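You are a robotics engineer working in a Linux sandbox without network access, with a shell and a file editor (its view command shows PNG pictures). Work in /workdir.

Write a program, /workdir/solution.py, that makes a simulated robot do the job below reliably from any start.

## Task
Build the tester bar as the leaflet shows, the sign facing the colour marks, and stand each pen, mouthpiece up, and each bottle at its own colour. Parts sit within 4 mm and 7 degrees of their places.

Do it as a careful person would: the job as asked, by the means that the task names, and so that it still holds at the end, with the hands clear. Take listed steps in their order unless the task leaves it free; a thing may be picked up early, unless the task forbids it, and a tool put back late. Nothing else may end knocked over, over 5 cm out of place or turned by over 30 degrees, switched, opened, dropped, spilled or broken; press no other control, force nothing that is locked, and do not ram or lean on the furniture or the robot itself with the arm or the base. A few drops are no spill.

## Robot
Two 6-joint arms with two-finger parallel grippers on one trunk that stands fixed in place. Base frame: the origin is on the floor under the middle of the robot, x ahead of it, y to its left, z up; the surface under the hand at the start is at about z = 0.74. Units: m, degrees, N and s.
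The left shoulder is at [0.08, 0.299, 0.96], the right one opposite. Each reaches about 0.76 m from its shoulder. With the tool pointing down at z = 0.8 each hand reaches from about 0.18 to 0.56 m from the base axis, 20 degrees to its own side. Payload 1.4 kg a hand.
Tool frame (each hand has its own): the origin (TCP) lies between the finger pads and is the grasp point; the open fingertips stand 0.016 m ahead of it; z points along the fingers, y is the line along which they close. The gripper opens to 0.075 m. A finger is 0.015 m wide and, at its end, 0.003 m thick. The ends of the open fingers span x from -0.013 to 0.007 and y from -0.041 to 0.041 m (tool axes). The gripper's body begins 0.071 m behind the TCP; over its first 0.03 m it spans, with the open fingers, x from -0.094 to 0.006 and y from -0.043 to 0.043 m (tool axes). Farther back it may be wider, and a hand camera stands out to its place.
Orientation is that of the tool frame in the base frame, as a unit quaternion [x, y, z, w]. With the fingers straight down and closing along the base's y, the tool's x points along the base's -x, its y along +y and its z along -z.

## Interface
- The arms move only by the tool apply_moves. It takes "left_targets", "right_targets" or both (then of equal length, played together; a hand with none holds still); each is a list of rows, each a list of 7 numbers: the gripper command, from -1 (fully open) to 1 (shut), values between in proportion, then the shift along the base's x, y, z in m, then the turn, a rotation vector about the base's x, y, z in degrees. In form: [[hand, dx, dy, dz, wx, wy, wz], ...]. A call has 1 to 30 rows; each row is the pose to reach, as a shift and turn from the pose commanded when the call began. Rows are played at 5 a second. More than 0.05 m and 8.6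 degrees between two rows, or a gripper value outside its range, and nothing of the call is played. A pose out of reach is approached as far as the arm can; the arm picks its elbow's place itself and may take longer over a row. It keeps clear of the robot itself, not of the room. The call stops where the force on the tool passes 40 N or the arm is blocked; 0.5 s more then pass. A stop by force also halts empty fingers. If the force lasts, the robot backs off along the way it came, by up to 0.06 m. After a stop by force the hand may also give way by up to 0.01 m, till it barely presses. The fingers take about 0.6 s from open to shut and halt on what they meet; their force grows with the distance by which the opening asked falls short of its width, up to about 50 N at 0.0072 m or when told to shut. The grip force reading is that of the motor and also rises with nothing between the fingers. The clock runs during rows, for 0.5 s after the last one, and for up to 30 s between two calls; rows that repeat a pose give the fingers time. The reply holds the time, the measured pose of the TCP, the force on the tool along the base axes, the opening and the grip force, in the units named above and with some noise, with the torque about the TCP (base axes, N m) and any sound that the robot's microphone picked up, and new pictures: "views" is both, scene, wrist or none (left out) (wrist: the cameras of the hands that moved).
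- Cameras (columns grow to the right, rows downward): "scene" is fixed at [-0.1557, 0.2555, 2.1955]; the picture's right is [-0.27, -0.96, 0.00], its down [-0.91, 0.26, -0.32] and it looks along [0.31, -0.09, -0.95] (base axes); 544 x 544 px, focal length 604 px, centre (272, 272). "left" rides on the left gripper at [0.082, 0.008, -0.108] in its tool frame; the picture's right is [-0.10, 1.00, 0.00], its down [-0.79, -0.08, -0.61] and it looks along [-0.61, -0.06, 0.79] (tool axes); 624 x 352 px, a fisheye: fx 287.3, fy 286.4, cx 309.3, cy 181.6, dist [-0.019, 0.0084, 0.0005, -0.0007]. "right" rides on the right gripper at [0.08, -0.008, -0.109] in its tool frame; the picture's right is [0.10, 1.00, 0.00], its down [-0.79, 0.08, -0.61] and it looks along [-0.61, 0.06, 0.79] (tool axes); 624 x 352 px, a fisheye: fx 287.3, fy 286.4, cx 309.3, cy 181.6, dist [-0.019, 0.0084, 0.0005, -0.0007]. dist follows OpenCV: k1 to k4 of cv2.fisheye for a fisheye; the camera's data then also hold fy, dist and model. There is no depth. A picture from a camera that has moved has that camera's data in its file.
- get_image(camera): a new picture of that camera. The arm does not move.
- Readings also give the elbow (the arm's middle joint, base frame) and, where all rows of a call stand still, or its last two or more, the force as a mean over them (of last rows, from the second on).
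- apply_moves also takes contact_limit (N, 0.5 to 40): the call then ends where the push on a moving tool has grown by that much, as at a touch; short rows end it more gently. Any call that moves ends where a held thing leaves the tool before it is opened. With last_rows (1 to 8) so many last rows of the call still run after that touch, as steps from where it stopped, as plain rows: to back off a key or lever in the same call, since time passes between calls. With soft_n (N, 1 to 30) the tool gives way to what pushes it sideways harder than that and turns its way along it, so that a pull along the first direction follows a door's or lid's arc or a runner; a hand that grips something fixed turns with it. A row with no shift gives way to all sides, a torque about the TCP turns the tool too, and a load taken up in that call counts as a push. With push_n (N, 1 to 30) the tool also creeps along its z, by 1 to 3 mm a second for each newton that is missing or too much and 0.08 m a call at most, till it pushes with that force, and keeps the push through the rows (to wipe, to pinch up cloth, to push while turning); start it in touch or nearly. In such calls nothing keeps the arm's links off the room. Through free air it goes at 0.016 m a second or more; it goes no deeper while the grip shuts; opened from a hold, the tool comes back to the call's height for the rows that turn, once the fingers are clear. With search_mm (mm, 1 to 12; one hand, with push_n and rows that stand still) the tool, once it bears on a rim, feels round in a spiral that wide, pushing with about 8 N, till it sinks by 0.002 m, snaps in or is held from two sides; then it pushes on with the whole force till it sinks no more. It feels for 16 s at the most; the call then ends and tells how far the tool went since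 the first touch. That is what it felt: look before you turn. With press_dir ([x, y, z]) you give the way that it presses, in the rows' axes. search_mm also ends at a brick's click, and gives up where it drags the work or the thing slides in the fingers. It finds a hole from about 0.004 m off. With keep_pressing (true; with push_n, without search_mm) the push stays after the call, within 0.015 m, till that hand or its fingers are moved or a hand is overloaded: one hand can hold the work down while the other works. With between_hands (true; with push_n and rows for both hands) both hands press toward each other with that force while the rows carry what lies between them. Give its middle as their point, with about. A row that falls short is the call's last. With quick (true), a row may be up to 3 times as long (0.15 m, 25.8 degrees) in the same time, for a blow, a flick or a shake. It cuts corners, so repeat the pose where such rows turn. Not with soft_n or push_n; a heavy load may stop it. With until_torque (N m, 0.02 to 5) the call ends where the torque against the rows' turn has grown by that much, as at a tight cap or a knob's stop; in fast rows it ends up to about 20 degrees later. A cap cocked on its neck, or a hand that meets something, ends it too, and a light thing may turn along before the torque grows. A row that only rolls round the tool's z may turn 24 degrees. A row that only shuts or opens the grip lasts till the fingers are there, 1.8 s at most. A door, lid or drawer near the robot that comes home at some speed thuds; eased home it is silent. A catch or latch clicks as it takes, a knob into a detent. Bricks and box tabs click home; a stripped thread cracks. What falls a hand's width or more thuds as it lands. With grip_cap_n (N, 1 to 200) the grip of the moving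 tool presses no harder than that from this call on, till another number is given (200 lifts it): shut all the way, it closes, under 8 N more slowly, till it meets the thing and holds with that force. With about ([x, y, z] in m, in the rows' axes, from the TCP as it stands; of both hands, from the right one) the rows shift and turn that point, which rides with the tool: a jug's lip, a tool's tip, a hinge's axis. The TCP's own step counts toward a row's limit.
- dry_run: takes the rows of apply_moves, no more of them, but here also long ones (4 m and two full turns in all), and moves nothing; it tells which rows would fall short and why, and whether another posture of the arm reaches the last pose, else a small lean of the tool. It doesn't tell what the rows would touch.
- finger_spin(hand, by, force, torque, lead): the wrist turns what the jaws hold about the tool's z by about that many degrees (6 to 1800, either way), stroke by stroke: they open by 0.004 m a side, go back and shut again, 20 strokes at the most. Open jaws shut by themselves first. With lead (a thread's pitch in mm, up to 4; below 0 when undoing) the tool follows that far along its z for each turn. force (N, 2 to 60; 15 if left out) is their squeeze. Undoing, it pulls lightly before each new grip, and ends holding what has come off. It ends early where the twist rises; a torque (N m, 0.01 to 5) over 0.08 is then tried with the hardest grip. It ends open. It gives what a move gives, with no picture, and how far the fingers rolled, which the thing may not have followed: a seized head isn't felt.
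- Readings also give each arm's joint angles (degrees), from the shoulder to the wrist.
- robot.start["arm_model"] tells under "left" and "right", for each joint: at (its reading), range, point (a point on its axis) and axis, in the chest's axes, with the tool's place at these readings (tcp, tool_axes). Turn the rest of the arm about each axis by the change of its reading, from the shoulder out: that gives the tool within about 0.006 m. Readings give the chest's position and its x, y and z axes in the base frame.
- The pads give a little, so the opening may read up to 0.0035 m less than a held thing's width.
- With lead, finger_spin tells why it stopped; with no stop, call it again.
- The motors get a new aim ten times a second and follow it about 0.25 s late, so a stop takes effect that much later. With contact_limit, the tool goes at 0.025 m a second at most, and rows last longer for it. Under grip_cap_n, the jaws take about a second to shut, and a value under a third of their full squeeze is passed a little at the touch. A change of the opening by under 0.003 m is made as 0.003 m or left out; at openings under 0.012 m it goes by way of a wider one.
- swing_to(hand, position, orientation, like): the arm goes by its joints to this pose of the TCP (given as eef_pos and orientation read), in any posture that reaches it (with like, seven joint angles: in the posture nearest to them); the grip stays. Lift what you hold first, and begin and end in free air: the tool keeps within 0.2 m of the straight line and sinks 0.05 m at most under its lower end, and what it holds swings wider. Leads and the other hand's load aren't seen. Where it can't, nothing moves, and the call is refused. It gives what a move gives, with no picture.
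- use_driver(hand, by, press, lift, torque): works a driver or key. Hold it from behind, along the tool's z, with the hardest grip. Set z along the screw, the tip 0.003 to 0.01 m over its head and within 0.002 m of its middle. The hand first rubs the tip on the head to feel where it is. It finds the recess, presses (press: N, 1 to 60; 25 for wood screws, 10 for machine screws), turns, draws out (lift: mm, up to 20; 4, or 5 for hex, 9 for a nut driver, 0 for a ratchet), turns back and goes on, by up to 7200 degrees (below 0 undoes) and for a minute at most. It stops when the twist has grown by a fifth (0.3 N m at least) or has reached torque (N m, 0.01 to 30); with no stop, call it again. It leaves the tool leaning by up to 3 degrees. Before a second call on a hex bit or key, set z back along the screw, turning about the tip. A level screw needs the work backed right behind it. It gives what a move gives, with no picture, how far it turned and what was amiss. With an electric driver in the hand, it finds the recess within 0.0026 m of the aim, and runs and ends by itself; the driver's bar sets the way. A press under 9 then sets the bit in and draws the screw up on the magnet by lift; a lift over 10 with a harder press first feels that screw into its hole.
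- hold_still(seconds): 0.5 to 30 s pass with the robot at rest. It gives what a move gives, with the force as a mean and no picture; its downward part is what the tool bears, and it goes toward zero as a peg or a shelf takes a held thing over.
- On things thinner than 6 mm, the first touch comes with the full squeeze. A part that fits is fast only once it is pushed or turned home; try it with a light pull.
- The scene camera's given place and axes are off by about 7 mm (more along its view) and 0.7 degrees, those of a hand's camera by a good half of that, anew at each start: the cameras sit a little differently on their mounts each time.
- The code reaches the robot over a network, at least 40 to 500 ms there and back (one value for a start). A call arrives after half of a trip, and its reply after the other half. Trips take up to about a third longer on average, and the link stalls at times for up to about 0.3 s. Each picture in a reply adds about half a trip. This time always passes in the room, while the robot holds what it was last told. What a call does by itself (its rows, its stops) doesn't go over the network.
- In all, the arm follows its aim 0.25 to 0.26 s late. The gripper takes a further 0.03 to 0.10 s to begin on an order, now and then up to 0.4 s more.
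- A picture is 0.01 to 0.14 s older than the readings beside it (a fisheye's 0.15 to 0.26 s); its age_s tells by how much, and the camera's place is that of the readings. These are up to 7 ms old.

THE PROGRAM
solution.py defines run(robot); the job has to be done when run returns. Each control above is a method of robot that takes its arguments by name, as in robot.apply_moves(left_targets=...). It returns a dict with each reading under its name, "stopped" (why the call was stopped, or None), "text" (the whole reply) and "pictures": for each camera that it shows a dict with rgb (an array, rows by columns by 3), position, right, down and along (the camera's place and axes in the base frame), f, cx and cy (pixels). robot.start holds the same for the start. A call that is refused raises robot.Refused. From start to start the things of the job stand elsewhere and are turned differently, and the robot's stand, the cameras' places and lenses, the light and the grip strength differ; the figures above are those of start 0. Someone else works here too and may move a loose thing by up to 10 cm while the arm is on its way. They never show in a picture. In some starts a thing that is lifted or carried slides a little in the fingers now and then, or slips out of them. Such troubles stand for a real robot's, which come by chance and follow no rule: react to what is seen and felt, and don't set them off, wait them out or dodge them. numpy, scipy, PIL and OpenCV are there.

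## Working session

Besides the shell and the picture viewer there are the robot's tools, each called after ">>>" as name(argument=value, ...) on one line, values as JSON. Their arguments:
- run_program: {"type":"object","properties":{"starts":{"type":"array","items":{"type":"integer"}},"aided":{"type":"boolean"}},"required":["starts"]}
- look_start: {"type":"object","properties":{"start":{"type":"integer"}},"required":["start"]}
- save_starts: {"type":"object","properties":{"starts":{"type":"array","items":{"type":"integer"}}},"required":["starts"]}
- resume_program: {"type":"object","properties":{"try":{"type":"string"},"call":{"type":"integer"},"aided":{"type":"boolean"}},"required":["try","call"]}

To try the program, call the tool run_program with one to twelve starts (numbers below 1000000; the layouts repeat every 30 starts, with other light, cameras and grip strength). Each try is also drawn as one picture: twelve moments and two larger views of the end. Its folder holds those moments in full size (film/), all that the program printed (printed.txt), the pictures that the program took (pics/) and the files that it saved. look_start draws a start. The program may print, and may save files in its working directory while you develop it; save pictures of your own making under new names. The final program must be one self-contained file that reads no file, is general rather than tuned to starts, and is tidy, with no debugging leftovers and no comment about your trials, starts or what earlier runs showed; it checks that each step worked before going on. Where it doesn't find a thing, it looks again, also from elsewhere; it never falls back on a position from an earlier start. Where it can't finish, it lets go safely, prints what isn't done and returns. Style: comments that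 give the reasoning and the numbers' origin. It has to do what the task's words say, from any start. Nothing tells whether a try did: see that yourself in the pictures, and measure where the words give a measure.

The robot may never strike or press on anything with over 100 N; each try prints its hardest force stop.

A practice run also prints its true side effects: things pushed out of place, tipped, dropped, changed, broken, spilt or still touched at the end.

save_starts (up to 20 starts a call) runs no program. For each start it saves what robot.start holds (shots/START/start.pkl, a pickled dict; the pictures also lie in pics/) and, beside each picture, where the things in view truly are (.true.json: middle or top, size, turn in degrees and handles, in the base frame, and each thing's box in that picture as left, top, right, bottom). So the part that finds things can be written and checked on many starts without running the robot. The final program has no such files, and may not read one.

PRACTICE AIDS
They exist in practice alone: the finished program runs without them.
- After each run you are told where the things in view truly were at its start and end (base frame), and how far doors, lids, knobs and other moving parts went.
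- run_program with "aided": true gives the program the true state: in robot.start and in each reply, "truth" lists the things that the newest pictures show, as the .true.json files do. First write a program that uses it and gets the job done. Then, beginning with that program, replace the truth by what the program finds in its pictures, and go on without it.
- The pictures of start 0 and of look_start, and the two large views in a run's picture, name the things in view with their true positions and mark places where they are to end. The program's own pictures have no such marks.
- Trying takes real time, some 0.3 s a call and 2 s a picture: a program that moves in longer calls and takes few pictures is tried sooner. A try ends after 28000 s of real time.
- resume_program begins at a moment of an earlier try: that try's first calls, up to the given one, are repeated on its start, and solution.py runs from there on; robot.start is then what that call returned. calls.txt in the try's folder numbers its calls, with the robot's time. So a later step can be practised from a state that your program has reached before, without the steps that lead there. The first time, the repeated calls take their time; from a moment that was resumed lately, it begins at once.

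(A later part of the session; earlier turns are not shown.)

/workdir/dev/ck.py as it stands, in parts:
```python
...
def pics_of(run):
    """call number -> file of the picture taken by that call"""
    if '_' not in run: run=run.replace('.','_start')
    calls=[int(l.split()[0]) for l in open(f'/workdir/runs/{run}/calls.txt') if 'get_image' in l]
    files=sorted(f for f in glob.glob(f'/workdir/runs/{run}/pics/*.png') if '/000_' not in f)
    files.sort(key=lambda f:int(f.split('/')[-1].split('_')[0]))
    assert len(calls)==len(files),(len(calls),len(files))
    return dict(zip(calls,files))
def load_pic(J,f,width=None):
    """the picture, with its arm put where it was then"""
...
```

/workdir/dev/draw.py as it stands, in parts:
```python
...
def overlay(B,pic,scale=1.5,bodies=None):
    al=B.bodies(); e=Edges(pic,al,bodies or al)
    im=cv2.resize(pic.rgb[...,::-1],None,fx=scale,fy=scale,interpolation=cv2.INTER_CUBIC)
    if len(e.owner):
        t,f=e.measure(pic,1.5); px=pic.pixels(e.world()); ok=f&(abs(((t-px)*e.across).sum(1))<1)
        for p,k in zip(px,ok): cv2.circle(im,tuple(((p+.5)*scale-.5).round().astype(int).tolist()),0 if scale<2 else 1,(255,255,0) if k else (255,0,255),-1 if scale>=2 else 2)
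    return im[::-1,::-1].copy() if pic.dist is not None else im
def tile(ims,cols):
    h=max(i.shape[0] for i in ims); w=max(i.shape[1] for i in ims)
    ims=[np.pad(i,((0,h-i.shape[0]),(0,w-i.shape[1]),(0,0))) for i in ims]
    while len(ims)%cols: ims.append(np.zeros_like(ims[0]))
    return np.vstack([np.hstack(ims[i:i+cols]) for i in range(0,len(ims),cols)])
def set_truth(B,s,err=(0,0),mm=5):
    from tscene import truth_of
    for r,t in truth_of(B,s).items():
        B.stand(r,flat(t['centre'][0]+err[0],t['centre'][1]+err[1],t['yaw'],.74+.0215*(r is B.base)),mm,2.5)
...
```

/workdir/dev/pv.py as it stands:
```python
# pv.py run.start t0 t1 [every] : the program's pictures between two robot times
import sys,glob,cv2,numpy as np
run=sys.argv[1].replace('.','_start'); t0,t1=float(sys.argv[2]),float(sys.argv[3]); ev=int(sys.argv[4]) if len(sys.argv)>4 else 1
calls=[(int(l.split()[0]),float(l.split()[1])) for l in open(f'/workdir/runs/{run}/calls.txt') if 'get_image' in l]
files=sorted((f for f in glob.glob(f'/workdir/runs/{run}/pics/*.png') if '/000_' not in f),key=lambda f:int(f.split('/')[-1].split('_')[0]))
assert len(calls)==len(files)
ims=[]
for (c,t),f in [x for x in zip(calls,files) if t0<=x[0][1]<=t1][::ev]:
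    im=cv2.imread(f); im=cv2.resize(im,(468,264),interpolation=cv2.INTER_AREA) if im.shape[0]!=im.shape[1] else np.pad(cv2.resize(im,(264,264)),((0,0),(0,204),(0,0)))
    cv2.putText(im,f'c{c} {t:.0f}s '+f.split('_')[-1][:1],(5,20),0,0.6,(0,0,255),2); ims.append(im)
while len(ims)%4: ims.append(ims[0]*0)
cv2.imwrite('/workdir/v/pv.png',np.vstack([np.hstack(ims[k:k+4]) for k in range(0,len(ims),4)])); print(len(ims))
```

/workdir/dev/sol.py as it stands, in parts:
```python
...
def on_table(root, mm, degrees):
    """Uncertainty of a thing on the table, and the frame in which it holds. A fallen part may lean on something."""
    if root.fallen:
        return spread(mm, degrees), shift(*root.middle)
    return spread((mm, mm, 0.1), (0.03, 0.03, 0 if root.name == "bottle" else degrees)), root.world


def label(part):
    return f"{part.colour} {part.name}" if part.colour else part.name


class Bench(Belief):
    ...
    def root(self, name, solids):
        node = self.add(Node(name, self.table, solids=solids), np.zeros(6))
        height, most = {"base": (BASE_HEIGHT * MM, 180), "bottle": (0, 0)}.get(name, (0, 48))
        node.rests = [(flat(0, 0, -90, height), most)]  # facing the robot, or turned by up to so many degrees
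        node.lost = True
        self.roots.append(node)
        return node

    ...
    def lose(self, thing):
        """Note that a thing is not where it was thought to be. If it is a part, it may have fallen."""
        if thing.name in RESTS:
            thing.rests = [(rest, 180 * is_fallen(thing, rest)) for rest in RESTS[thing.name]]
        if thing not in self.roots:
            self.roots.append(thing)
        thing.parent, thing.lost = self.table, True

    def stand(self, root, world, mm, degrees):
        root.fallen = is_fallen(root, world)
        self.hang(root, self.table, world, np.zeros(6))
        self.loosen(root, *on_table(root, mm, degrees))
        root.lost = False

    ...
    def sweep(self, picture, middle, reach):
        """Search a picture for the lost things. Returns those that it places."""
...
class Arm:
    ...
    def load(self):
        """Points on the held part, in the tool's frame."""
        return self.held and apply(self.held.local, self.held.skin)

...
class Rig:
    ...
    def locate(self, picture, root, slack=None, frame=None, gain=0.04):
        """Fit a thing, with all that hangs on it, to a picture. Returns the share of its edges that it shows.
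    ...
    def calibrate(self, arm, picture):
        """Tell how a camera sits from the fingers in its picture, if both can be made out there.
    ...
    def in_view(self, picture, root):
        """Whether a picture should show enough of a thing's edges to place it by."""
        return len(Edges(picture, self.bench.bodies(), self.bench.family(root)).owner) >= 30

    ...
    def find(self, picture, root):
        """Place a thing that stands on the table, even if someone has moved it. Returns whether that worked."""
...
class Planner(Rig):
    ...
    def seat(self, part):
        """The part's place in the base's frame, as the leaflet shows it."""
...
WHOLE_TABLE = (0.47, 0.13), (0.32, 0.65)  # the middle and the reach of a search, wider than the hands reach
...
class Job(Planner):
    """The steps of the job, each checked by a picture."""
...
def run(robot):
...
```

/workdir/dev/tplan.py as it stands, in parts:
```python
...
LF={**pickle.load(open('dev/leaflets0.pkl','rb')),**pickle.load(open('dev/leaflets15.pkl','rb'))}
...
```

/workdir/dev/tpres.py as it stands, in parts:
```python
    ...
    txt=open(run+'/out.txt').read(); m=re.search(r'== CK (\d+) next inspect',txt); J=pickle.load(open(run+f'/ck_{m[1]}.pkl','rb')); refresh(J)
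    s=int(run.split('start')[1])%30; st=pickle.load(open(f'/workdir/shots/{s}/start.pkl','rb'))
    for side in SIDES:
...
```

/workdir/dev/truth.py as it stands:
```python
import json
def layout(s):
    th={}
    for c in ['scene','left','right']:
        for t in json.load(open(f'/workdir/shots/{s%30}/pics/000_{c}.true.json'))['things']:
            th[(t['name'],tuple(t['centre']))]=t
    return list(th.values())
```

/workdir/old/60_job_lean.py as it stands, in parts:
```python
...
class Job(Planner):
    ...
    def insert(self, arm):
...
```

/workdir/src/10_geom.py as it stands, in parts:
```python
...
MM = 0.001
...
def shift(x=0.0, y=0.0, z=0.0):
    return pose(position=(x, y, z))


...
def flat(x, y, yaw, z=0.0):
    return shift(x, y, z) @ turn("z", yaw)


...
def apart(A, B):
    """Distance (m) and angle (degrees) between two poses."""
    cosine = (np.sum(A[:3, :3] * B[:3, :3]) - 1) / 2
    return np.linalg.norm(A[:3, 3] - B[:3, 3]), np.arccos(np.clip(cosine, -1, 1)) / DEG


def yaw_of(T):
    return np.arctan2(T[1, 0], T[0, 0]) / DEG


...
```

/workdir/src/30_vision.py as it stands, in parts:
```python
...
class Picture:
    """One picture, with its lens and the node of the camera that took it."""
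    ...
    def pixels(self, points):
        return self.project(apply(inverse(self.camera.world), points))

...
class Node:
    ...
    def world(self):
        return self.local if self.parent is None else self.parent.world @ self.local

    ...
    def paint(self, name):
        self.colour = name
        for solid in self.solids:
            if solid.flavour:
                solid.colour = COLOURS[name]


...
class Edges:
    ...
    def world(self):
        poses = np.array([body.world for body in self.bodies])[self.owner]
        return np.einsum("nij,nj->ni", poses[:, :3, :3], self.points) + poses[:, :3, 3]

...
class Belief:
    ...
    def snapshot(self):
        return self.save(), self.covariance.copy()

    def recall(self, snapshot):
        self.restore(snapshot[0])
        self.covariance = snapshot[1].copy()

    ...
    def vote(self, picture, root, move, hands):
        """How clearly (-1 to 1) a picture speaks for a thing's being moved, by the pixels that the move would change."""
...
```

```bash
cd /workdir && cat dev/draw.py | head -60; grep -n hold_still runs/033_start64/calls.txt runs/033_start63/calls.txt runs/033_start66/calls.txt runs/033_start62/calls.txt; T=$(grep hold_still runs/033_start64/calls.txt | head -1 | cut -d' ' -f2); python3 dev/pv.py 033.64 $(python3 -c "print($T-22,$T+75)")
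```

```text
from sol import *
def overlay(B,pic,scale=1.5,bodies=None):
    al=B.bodies(); e=Edges(pic,al,bodies or al)
    im=cv2.resize(pic.rgb[...,::-1],None,fx=scale,fy=scale,interpolation=cv2.INTER_CUBIC)
    if len(e.owner):
        t,f=e.measure(pic,1.5); px=pic.pixels(e.world()); ok=f&(abs(((t-px)*e.across).sum(1))<1)
        for p,k in zip(px,ok): cv2.circle(im,tuple(((p+.5)*scale-.5).round().astype(int).tolist()),0 if scale<2 else 1,(255,255,0) if k else (255,0,255),-1 if scale>=2 else 2)
    return im[::-1,::-1].copy() if pic.dist is not None else im
def tile(ims,cols):
    h=max(i.shape[0] for i in ims); w=max(i.shape[1] for i in ims)
    ims=[np.pad(i,((0,h-i.shape[0]),(0,w-i.shape[1]),(0,0))) for i in ims]
    while len(ims)%cols: ims.append(np.zeros_like(ims[0]))
    return np.vstack([np.hstack(ims[i:i+cols]) for i in range(0,len(ims),cols)])
def set_truth(B,s,err=(0,0),mm=5):
    from tscene import truth_of
    for r,t in truth_of(B,s).items():
        B.stand(r,flat(t['centre'][0]+err[0],t['centre'][1]+err[1],t['yaw'],.74+.0215*(r is B.base)),mm,2.5)
def load(f):
    import json
    from PIL import Image
    d=json.load(open(f[:-4]+'.json')); d=d.get('camera',d) if isinstance(d.get('camera'),dict) else d
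    d['rgb']=np.array(Image.open(f).convert('RGB')); return d
def picfile(run,n):
    """file of the picture taken in call n"""
    import glob
    k=sum('get_image' in l for l in open(run+'/calls.txt').readlines()[:n])
    return sorted(f for f in glob.glob(run+'/pics/*.png') if '/000_' not in f)[k-1]
def wire(pic,bodies,scale,im=None,col=(0,255,255)):
    if im is None: im=cv2.resize((255*(pic.rgb[...,::-1]/255)**.55).astype('u1'),None,fx=scale,fy=scale,interpolation=cv2.INTER_CUBIC)
    for b in bodies:
        for s in b.solids:
            S=Solid(s.corners/MM,None)
            for p in pic.pixels(apply(b.world,S.samples[::2,0])): cv2.circle(im,tuple(((p+.5)*scale-.5).round().astype(int).tolist()),1,col,-1)
    return im
runs/033_start64/calls.txt:408:408 772.6 s hold_still
runs/033_start64/calls.txt:416:416 797.5 s hold_still
runs/033_start64/calls.txt:421:421 806.0 s hold_still
runs/033_start64/calls.txt:428:428 822.9 s hold_still
runs/033_start63/calls.txt:171:171 365.8 s hold_still
runs/033_start66/calls.txt:134:134 367.2 s hold_still
runs/033_start62/calls.txt:18:18 86.2 s hold_still
runs/033_start62/calls.txt:42:42 135.9 s hold_still
runs/033_start62/calls.txt:114:114 268.6 s hold_still
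runs/033_start62/calls.txt:159:159 367.1 s hold_still
runs/033_start62/calls.txt:171:171 407.6 s hold_still
runs/033_start62/calls.txt:183:183 448.8 s hold_still
runs/033_start62/calls.txt:190:190 467.1 s hold_still
runs/033_start62/calls.txt:197:197 486.2 s hold_still
runs/033_start62/calls.txt:204:204 502.9 s hold_still
16
```

View /workdir/v/pv.png

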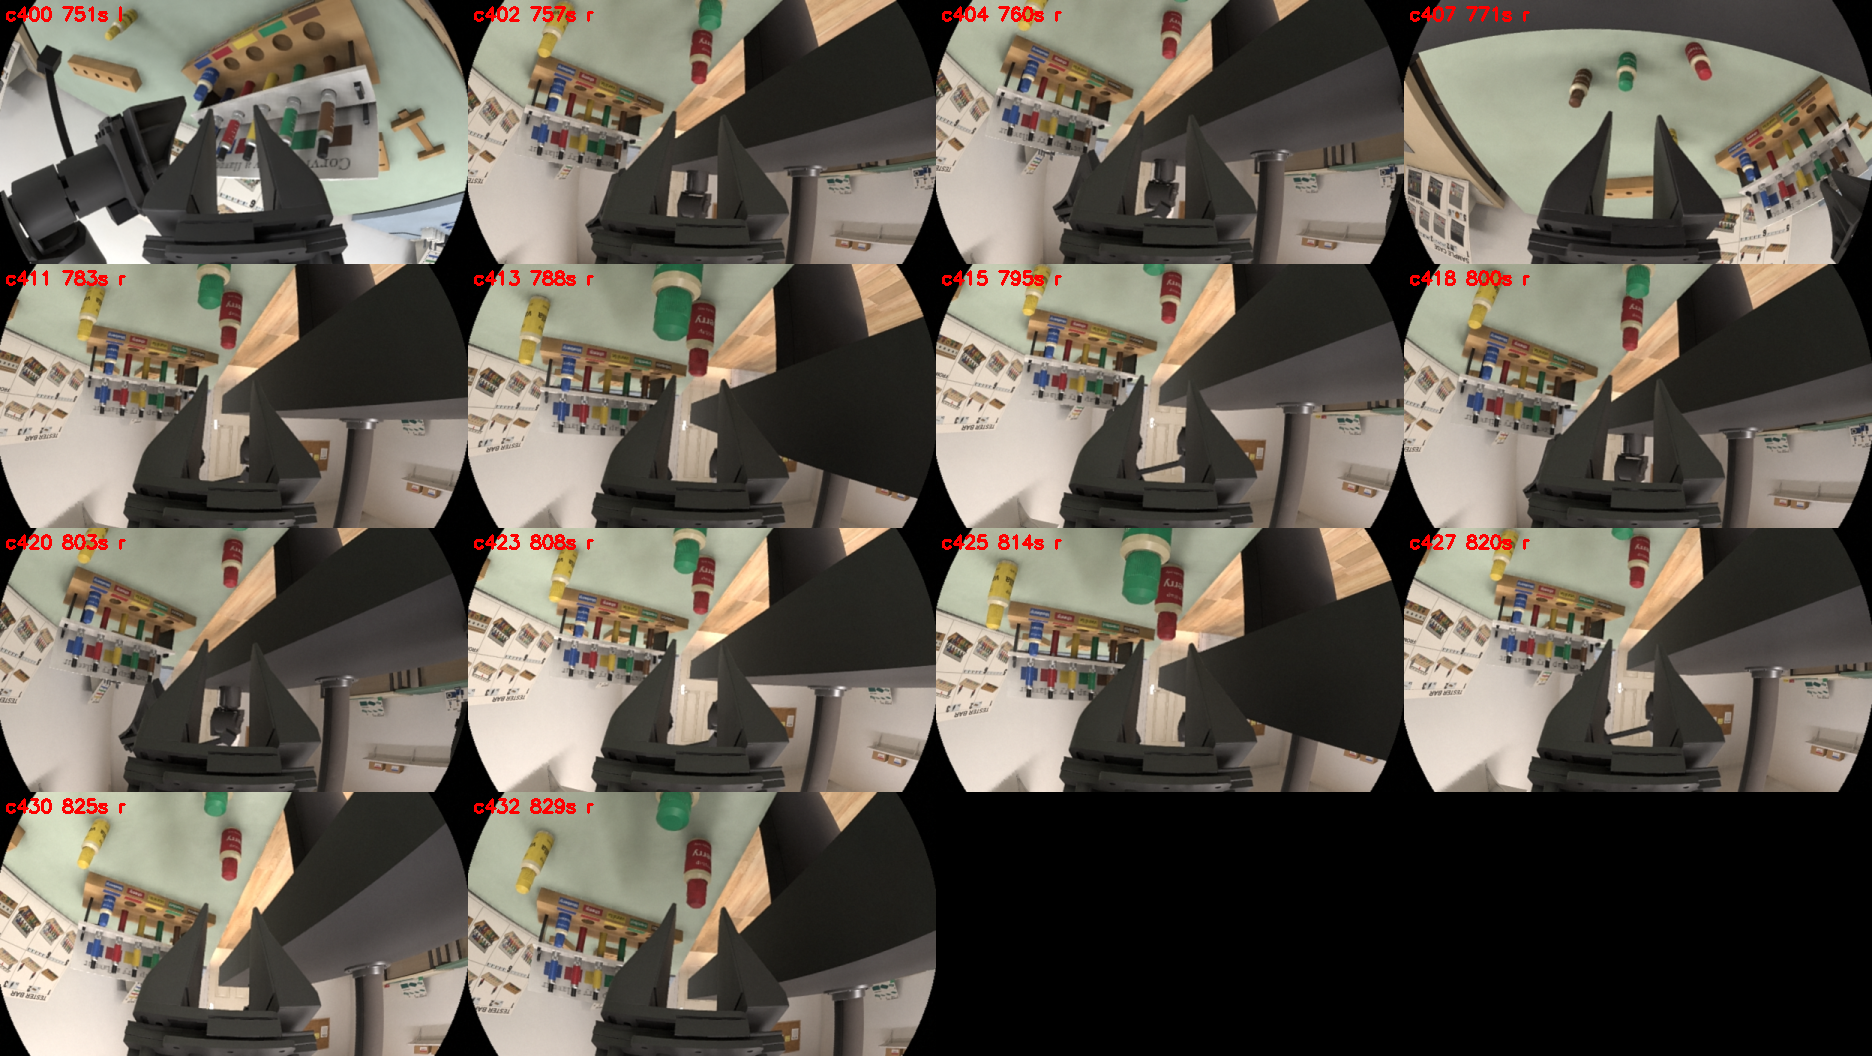

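>>> save_starts(starts=[62,63,64,66])

```text
shots/62: start.pkl, pics/000_scene.true.json, pics/000_right.true.json, pics/000_left.true.json
shots/63: start.pkl, pics/000_scene.true.json, pics/000_right.true.json, pics/000_left.true.json
shots/64: start.pkl, pics/000_scene.true.json, pics/000_right.true.json, pics/000_left.true.json
shots/66: start.pkl, pics/000_scene.true.json, pics/000_right.true.json, pics/000_left.true.json
```

```bash
cd /workdir && cat dev/tscene.py | head -30; cat runs/033_start64/pics/010_right.json; echo; grep -n "DEBUG" src/*.py | cut -c1-220
```

```text
import sys; sys.path.insert(0,'/workdir/dev')
from sol import *
import pickle,time
from truth import layout
np.set_printoptions(precision=2,suppress=True,linewidth=170,legacy="1.25")
BOT=dict(zip(COLOURS,['tobacco','menthol','vanilla','cherry','blueberry']))
def truth_of(B,s):
    T=layout(s); at=lambda n:[t for t in T if t['name']==n]
    p=at('side panel'); out={B.base:at('tester bar base')[0],B.panels[0].parent:dict(centre=(np.array(p[0]['centre'])+p[1]['centre'])/2,yaw=p[0]['yaw']),B.shelf.parent:at('pen shelf')[0],B.sign.parent:at('sign')[0],B.pens[0].parent:dict(at('blue tester pen')[0])}
    out[B.pens[0].parent]['yaw']=wrap(out[B.pens[0].parent]['yaw']+180)
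    for b in B.bottles: out[b]=at(BOT[b.colour]+' tester bottle')[0]
    return out
if __name__=='__main__':
  LF={}
  for s in map(int,sys.argv[1:]):
    d=pickle.load(open(f'shots/{s}/start.pkl','rb'))['pictures']['scene']; B=Bench(); t=time.time()
    pic=Picture(d,Node('scene',B.table,inverse(B.table.world)@camera_pose(d)))
    print(s,end=': '); B.sweep(pic,(.47,.13),(.32,.65),36); LF[s]=B.leaflet.world
    print('  %.0fs'%(time.time()-t),' | '.join('LOST' if r.lost else '%d %d'%tuple((r.world[:2,3]-t_['centre'][:2])*1000)+('' if r.name=='bottle' else ' %d'%wrap(yaw_of(r.world)-t_['yaw'])) for r,t_ in truth_of(B,s).items()),'leaflet',B.leaflet.world[:2,3]*1000,round(yaw_of(B.leaflet.world)),flush=True)
  pickle.dump(LF,open('dev/leaflets%s.pkl'%sys.argv[1],'wb'))

src/10_geom.py:15:DEBUG = print
src/35_bench.py:92:            DEBUG(root.colour or root.name, round(float(score), 2), end='; ')
src/45_rig.py:117:        DEBUG(f"   way {spare / MM:.0f} miss {miss / MM:.0f}", end="")
src/45_rig.py:196:            if gain > 0.05: DEBUG('   jump?', label(root), round(best[0][None], 2), round(moved[0][None], 2), ((moved[1] - best[1])[root.slots] / spread(1, 1)).round().astype(int))
src/45_rig.py:220:        DEBUG("calibrate", arm.side, [round(shares[finger], 2) for finger in arm.fingers.values()], (best[0][arm.camera.slots] / spread(1, 1)).round(1))
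src/45_rig.py:250:                DEBUG("   moved?", label(root), round(share, 2), round(self.shares[None], 2), apart(world, root.parent.world @ best[0][root]))
src/60_job.py:56:        DEBUG(job.note(self, pictures), end='')
src/60_job.py:60:        DEBUG('' if root is job.bench.table else f" base {job.shares[None]:.2f}", end='')
src/60_job.py:69:            DEBUG('', np.round(shares, 2), end='')
src/60_job.py:74:        DEBUG('', job.report(self.part))
src/60_job.py:92:            DEBUG("  creep", round(gate / MM), (self.misses(gate) / MM).round(1).tolist())
src/60_job.py:96:                DEBUG("  press", round(gate / MM), (self.misses(gate) / MM).round(1).tolist())
src/60_job.py:113:                DEBUG("  push", (self.misses() / MM).round(1).tolist())
src/60_job.py:150:                DEBUG("unseen", [label(root) for root in doubtful])
src/60_job.py:165:            DEBUG([(part.colour, round(self.tints[part][0])) for part in group])
src/60_job.py:218:            DEBUG("approach", found, round(self.shares[None], 2), apart(planned, thing.world))
src/60_job.py:230:        DEBUG("slide", len(way), way[-1][:2, 3].round(3), round(yaw_of(way[-1])), len(blocking))
src/60_job.py:247:            DEBUG("base depth", arm.tool[2, 3] - (base.world @ grip)[2, 3])
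src/60_job.py:251:            DEBUG("base width", arm.width, width)
src/60_job.py:323:        DEBUG("width", arm.width)
src/60_job.py:400:        DEBUG("plan", label(part), plan.cost, plan.arm and plan.arm.side, plan[2:])
src/60_job.py:435:                DEBUG("placed", round(share, 2), self.report(part))
src/60_job.py:457:            DEBUG("inspect", [round(self.shares[part], 2) for part in self.parts])cat: runs/033_start64/pics/010_right.json: No such file or directory
```

```bash
cd /workdir && cat > dev/replay.py <<'E'
"""a belief from the truth, calibrated on a clean run's own pictures"""
import sys; sys.path.insert(0,'/workdir/dev')
from ck import *
from tplan import LF
import ck as CK
sol.DEBUG=lambda *a,**k:0
def fresh(run):
    s=int(run.split('.')[1])
    class R: start=pickle.load(open(f'/workdir/shots/{s}/start.pkl','rb'))
    CK._S=R.start
    J=Job(R); B=J.bench; set_truth(B,s%30,mm=2); B.stand(B.leaflet,LF[s%30],5,2)
    for p,c in zip(B.pens,['green','red','blue','brown','yellow']): p.paint(c)
    for arm in J.arms: J.calibrate(arm,Picture(R.start['pictures'][arm.side],arm.camera))
    F=pics_of(run)
    for c,f in F.items():
        if c<14 and 'scene' not in f:
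            p=load_pic(J,f); arm=J.arms['right' in f]
            if not arm.calibrated: J.calibrate(arm,p)
            print(c,[(label(r),J.find(p,r),round(J.shares[None],2)) for r in B.roots[1:] if J.in_view(p,r)])
    return J,F
def votes(J,p,thing):
    moves=[shift(*8*MM*np.array(way)@thing.world[:3,:3]) for way in ((1,0,0),(-1,0,0),(0,1,0),(0,-1,0))]
    return np.round([J.bench.vote(p,thing,m,J.hands) for m in moves],2)
E
cat > /tmp/r64.py <<'E'
import sys; sys.path.insert(0,'/workdir/dev')
from replay import *
J,F=fresh('033.64'); B=J.bench
B.stand(B.base,flat(.355,.113,-30,B.base.world[2,3]),1,1)
for p in [*B.panels,B.shelf,B.sign,*B.pens,B.bottles[4]]: p.parent,p.local=B.base,J.seat(p)
pickle.dump((J.bench.snapshot,) and 0,open('/tmp/x','wb'))
red=B.bottles[3]; ims=[]
for c in (407,402,404,411,413,415,418,420,423,425,427,430,432):
    p=load_pic(J,F[c],.03)
    if c==407: print(J.find(p,B.base),J.find(p,B.bottles[1]))
    sn=B.snapshot(); sh=J.locate(p,red,*on_table(red,8,4)); v=votes(J,p,red); ims.append(overlay(B,p,1)); B.recall(sn)
    print(c,round(sh,2),v,v.mean().round(2),J.find(p,red),red.world[:2,3])
cv2.imwrite('v/a.png',tile(ims[1:10],3))
E
OMP_NUM_THREADS=1 python3 /tmp/r64.py
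```

```text
5 [('base', True, 0.98), ('panel block', True, 0.9), ('shelf rest', True, 0.91), ('sign block', True, 0.81), ('pen block', True, 0.92), ('brown bottle', True, 0.99), ('yellow bottle', True, 0.98), ('red bottle', True, 0.95), ('blue bottle', True, 0.96)]
7 [('base', True, 0.96), ('sign block', True, 0.83), ('pen block', True, 0.95), ('green bottle', True, 0.95), ('yellow bottle', True, 0.98), ('red bottle', True, 0.95), ('blue bottle', True, 0.99)]
10 [('base', True, 0.9), ('panel block', True, 0.94), ('sign block', True, 0.97), ('pen block', True, 0.99)]
12 [('base', True, 0.91), ('panel block', True, 0.92), ('sign block', True, 0.95), ('pen block', True, 0.99)]
True True
407 0.98 [-0.9  -0.88 -0.88 -0.93] -0.9 True [ 0.23 -0.1 ]
402 0.48 [-0.86 -0.68 -0.89 -0.62] -0.76 False [ 0.23 -0.1 ]
404 0.55 [-0.89 -0.88 -0.88 -0.84] -0.87 True [ 0.23 -0.1 ]
411 0.67 [-0.92 -0.82 -0.88 -0.79] -0.85 True [ 0.23 -0.1 ]
413 0.57 [-0.84 -0.81 -0.82 -0.84] -0.83 True [ 0.23 -0.1 ]
415 0.76 [-0.94 -0.87 -0.89 -0.84] -0.88 True [ 0.23 -0.1 ]
418 0.48 [-0.85 -0.42 -0.64 -0.59] -0.62 False [ 0.23 -0.1 ]
420 0.57 [-0.9  -0.87 -0.86 -0.83] -0.86 True [ 0.23 -0.1 ]
423 0.6 [-0.9  -0.81 -0.89 -0.8 ] -0.85 True [ 0.23 -0.1 ]
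425 0.51 [-0.79 -0.62 -0.48 -0.84] -0.68 True [ 0.23 -0.1 ]
427 0.76 [-0.93 -0.9  -0.91 -0.84] -0.9 True [ 0.23 -0.1 ]
430 0.81 [-0.94 -0.92 -0.91 -0.88] -0.91 True [ 0.23 -0.1 ]
432 0.72 [-0.93 -0.86 -0.92 -0.88] -0.9 True [ 0.23 -0.1 ]
```

```bash
cd /workdir && cat >> /tmp/r64.py <<'E'
ims=[]
for c in (402,404,411,413,418,425):
    p=load_pic(J,F[c],.03); sn=B.snapshot(); J.locate(p,red,*on_table(red,8,4))
    im=overlay(B,p,4,[red,B.bottles[1]])[::-1,::-1]; u=(p.pixels(red.middle)*4).astype(int); im=np.pad(im,((300,300),(300,300),(0,0))); ims.append(im[u[1]:u[1]+600,u[0]+50:u[0]+550]); B.recall(sn)
cv2.imwrite('v/a.png',tile(ims,3))
E
OMP_NUM_THREADS=1 python3 /tmp/r64.py >/dev/null
```

```text
(no output)
```

View /workdir/v/a.png

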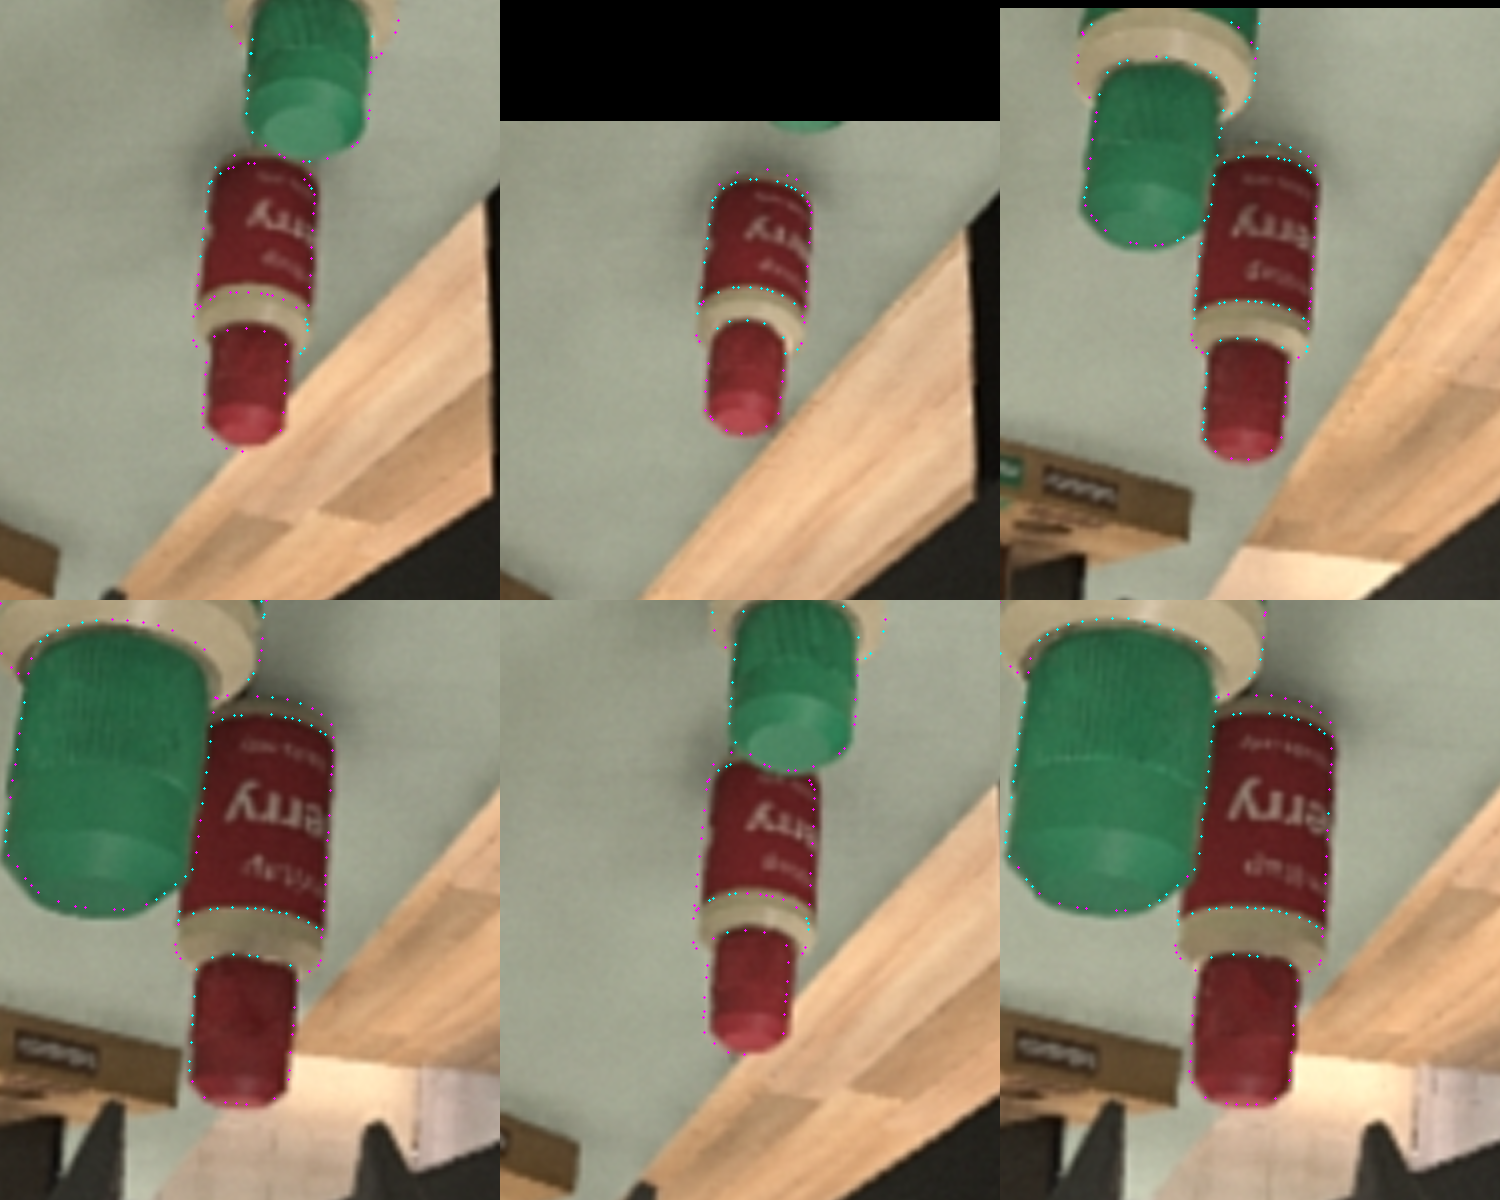

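```bash
cd /workdir && cat > /tmp/r62.py <<'E'
import sys; sys.path.insert(0,'/workdir/dev')
from replay import *
J,F=fresh('033.62'); B=J.bench; ims=[]
def show(c,root,w=.026):
    p=load_pic(J,F[c],w); before=root.world; ok=J.find(p,root); print(c,label(root),ok,{label(k) if k else '':round(v,2) for k,v in J.shares.items()},np.round(apart(before,root.world),3),root.world[:2,3],round(yaw_of(root.world)))
    im=overlay(B,p,1); cv2.putText(im,str(c),(5,20),0,.7,(0,0,255),2); ims.append(im)
print([c for c in F if c<45])
for c in F:
    if 14<=c<=22: show(c,B.base,.075)
B.stand(B.base,flat(.376,.202,-112,B.base.world[2,3]),3,2)
for c in F:
    if 36<=c<=46: show(c,B.panels[0].parent)
blk=B.sign.parent
for c in (155,158): show(c,blk)
B.lose(blk); p=load_pic(J,F[174]); print(B.sweep(p,*WHOLE_TABLE),blk.world[:2,3],yaw_of(blk.world))
for c in (176,178,180,182,185,187,189,192,194,196,199,201,203,206): show(c,blk)
cv2.imwrite('v/a.png',tile(ims[:9],3)); cv2.imwrite('v/b.png',tile(ims[-12:],3))
E
OMP_NUM_THREADS=1 python3 /tmp/r62.py
```

```text
5 [('base', True, 0.97), ('panel block', True, 0.96), ('shelf rest', True, 0.85), ('sign block', True, 0.79), ('pen block', True, 0.9), ('brown bottle', True, 0.96), ('green bottle', True, 0.93), ('red bottle', True, 0.95), ('blue bottle', True, 0.97)]
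7 [('base', True, 0.95), ('panel block', True, 0.91), ('sign block', True, 0.85), ('pen block', True, 0.91), ('brown bottle', False, 0.98), ('green bottle', True, 0.82), ('yellow bottle', True, 0.89), ('red bottle', True, 0.98), ('blue bottle', True, 0.94)]
9 [('base', True, 1.0), ('shelf rest', True, 0.85), ('pen block', True, 0.89), ('green bottle', True, 0.93), ('yellow bottle', True, 0.88), ('blue bottle', True, 0.96)]
11 [('base', True, 1.0), ('pen block', True, 0.89), ('green bottle', True, 0.92), ('yellow bottle', True, 0.92), ('blue bottle', True, 0.93)]
[3, 5, 7, 9, 11, 15, 17, 21, 23, 37, 39, 41, 44]
15 base True {'': 0.99, 'base': 0.99} [0.03 2.6 ] [0.54 0.17] 180
17 base True {'': 0.98, 'base': 0.98} [0.   0.04] [0.54 0.17] 180
21 base True {'': 0.99, 'base': 0.99} [0.   1.95] [0.54 0.17] -178
37 panel block True {'': 0.94, 'panel block': 0.97, 'side panel': 0.9} [0.02 0.3 ] [0.54 0.41] -73
39 panel block True {'': 0.91, 'panel block': 0.93, 'side panel': 0.89} [0.01 0.36] [0.54 0.41] -74
41 panel block True {'': 0.91, 'panel block': 0.92, 'side panel': 0.93} [0.  0.1] [0.54 0.41] -74
44 panel block True {'': 0.91, 'panel block': 0.93, 'side panel': 0.9} [0.   0.11] [0.54 0.41] -74
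46 panel block True {'': 0.89, 'panel block': 0.9, 'side panel': 0.89} [0.   0.06] [0.54 0.41] -74
155 sign block True {'': 0.85, 'sign block': 0.4, 'sign': 0.91} [0.02 0.08] [0.68 0.53] -98
158 sign block True {'': 0.76, 'sign block': 0.23, 'sign': 0.8} [0.   0.04] [0.69 0.53] -98
[<sol.Node object at 0x7fcc1916ac50>] [0.5  0.39] -74.38363186149058
176 sign block True {'': 0.89, 'sign block': 0.78, 'sign': 0.92} [ 0.18 41.12] [0.62 0.53] -33
178 sign block True {'': 0.73, 'sign block': 0.69, 'sign': 0.74} [0.   0.35] [0.62 0.53] -33
180 sign block True {'': 0.56, 'sign block': 0.45, 'sign': 0.62} [0.   0.04] [0.62 0.53] -33
182 sign block True {'': 0.67, 'sign block': 0.34, 'sign': 0.83} [0.   0.02] [0.62 0.53] -33
185 sign block False {'': 0.53, 'sign block': 0.52, 'sign': 0.53} [0. 0.] [0.62 0.53] -33
187 sign block True {'': 0.57, 'sign block': 0.57, 'sign': 0.57} [0.   0.06] [0.62 0.53] -33
189 sign block False {'': 0.54, 'sign block': 0.52, 'sign': 0.55} [0. 0.] [0.62 0.53] -33
192 sign block True {'': 0.82, 'sign block': 0.63, 'sign': 0.88} [0.   0.19] [0.62 0.53] -33
194 sign block True {'': 0.58, 'sign block': 0.4, 'sign': 0.67} [0.   0.12] [0.62 0.53] -33
196 sign block True {'': 0.69, 'sign block': 0.43, 'sign': 0.82} [0.   0.01] [0.62 0.53] -33
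199 sign block False {'': 0.52, 'sign block': 0.59, 'sign': 0.51} [0. 0.] [0.62 0.53] -33
201 sign block True {'': 0.56, 'sign block': 0.56, 'sign': 0.56} [0.   0.02] [0.62 0.53] -33
203 sign block True {'': 0.57, 'sign block': 0.83, 'sign': 0.49} [0.   0.16] [0.62 0.53] -33
206 sign block True {'': 0.78, 'sign block': 0.67, 'sign': 0.81} [0.   0.15] [0.62 0.53] -33
```

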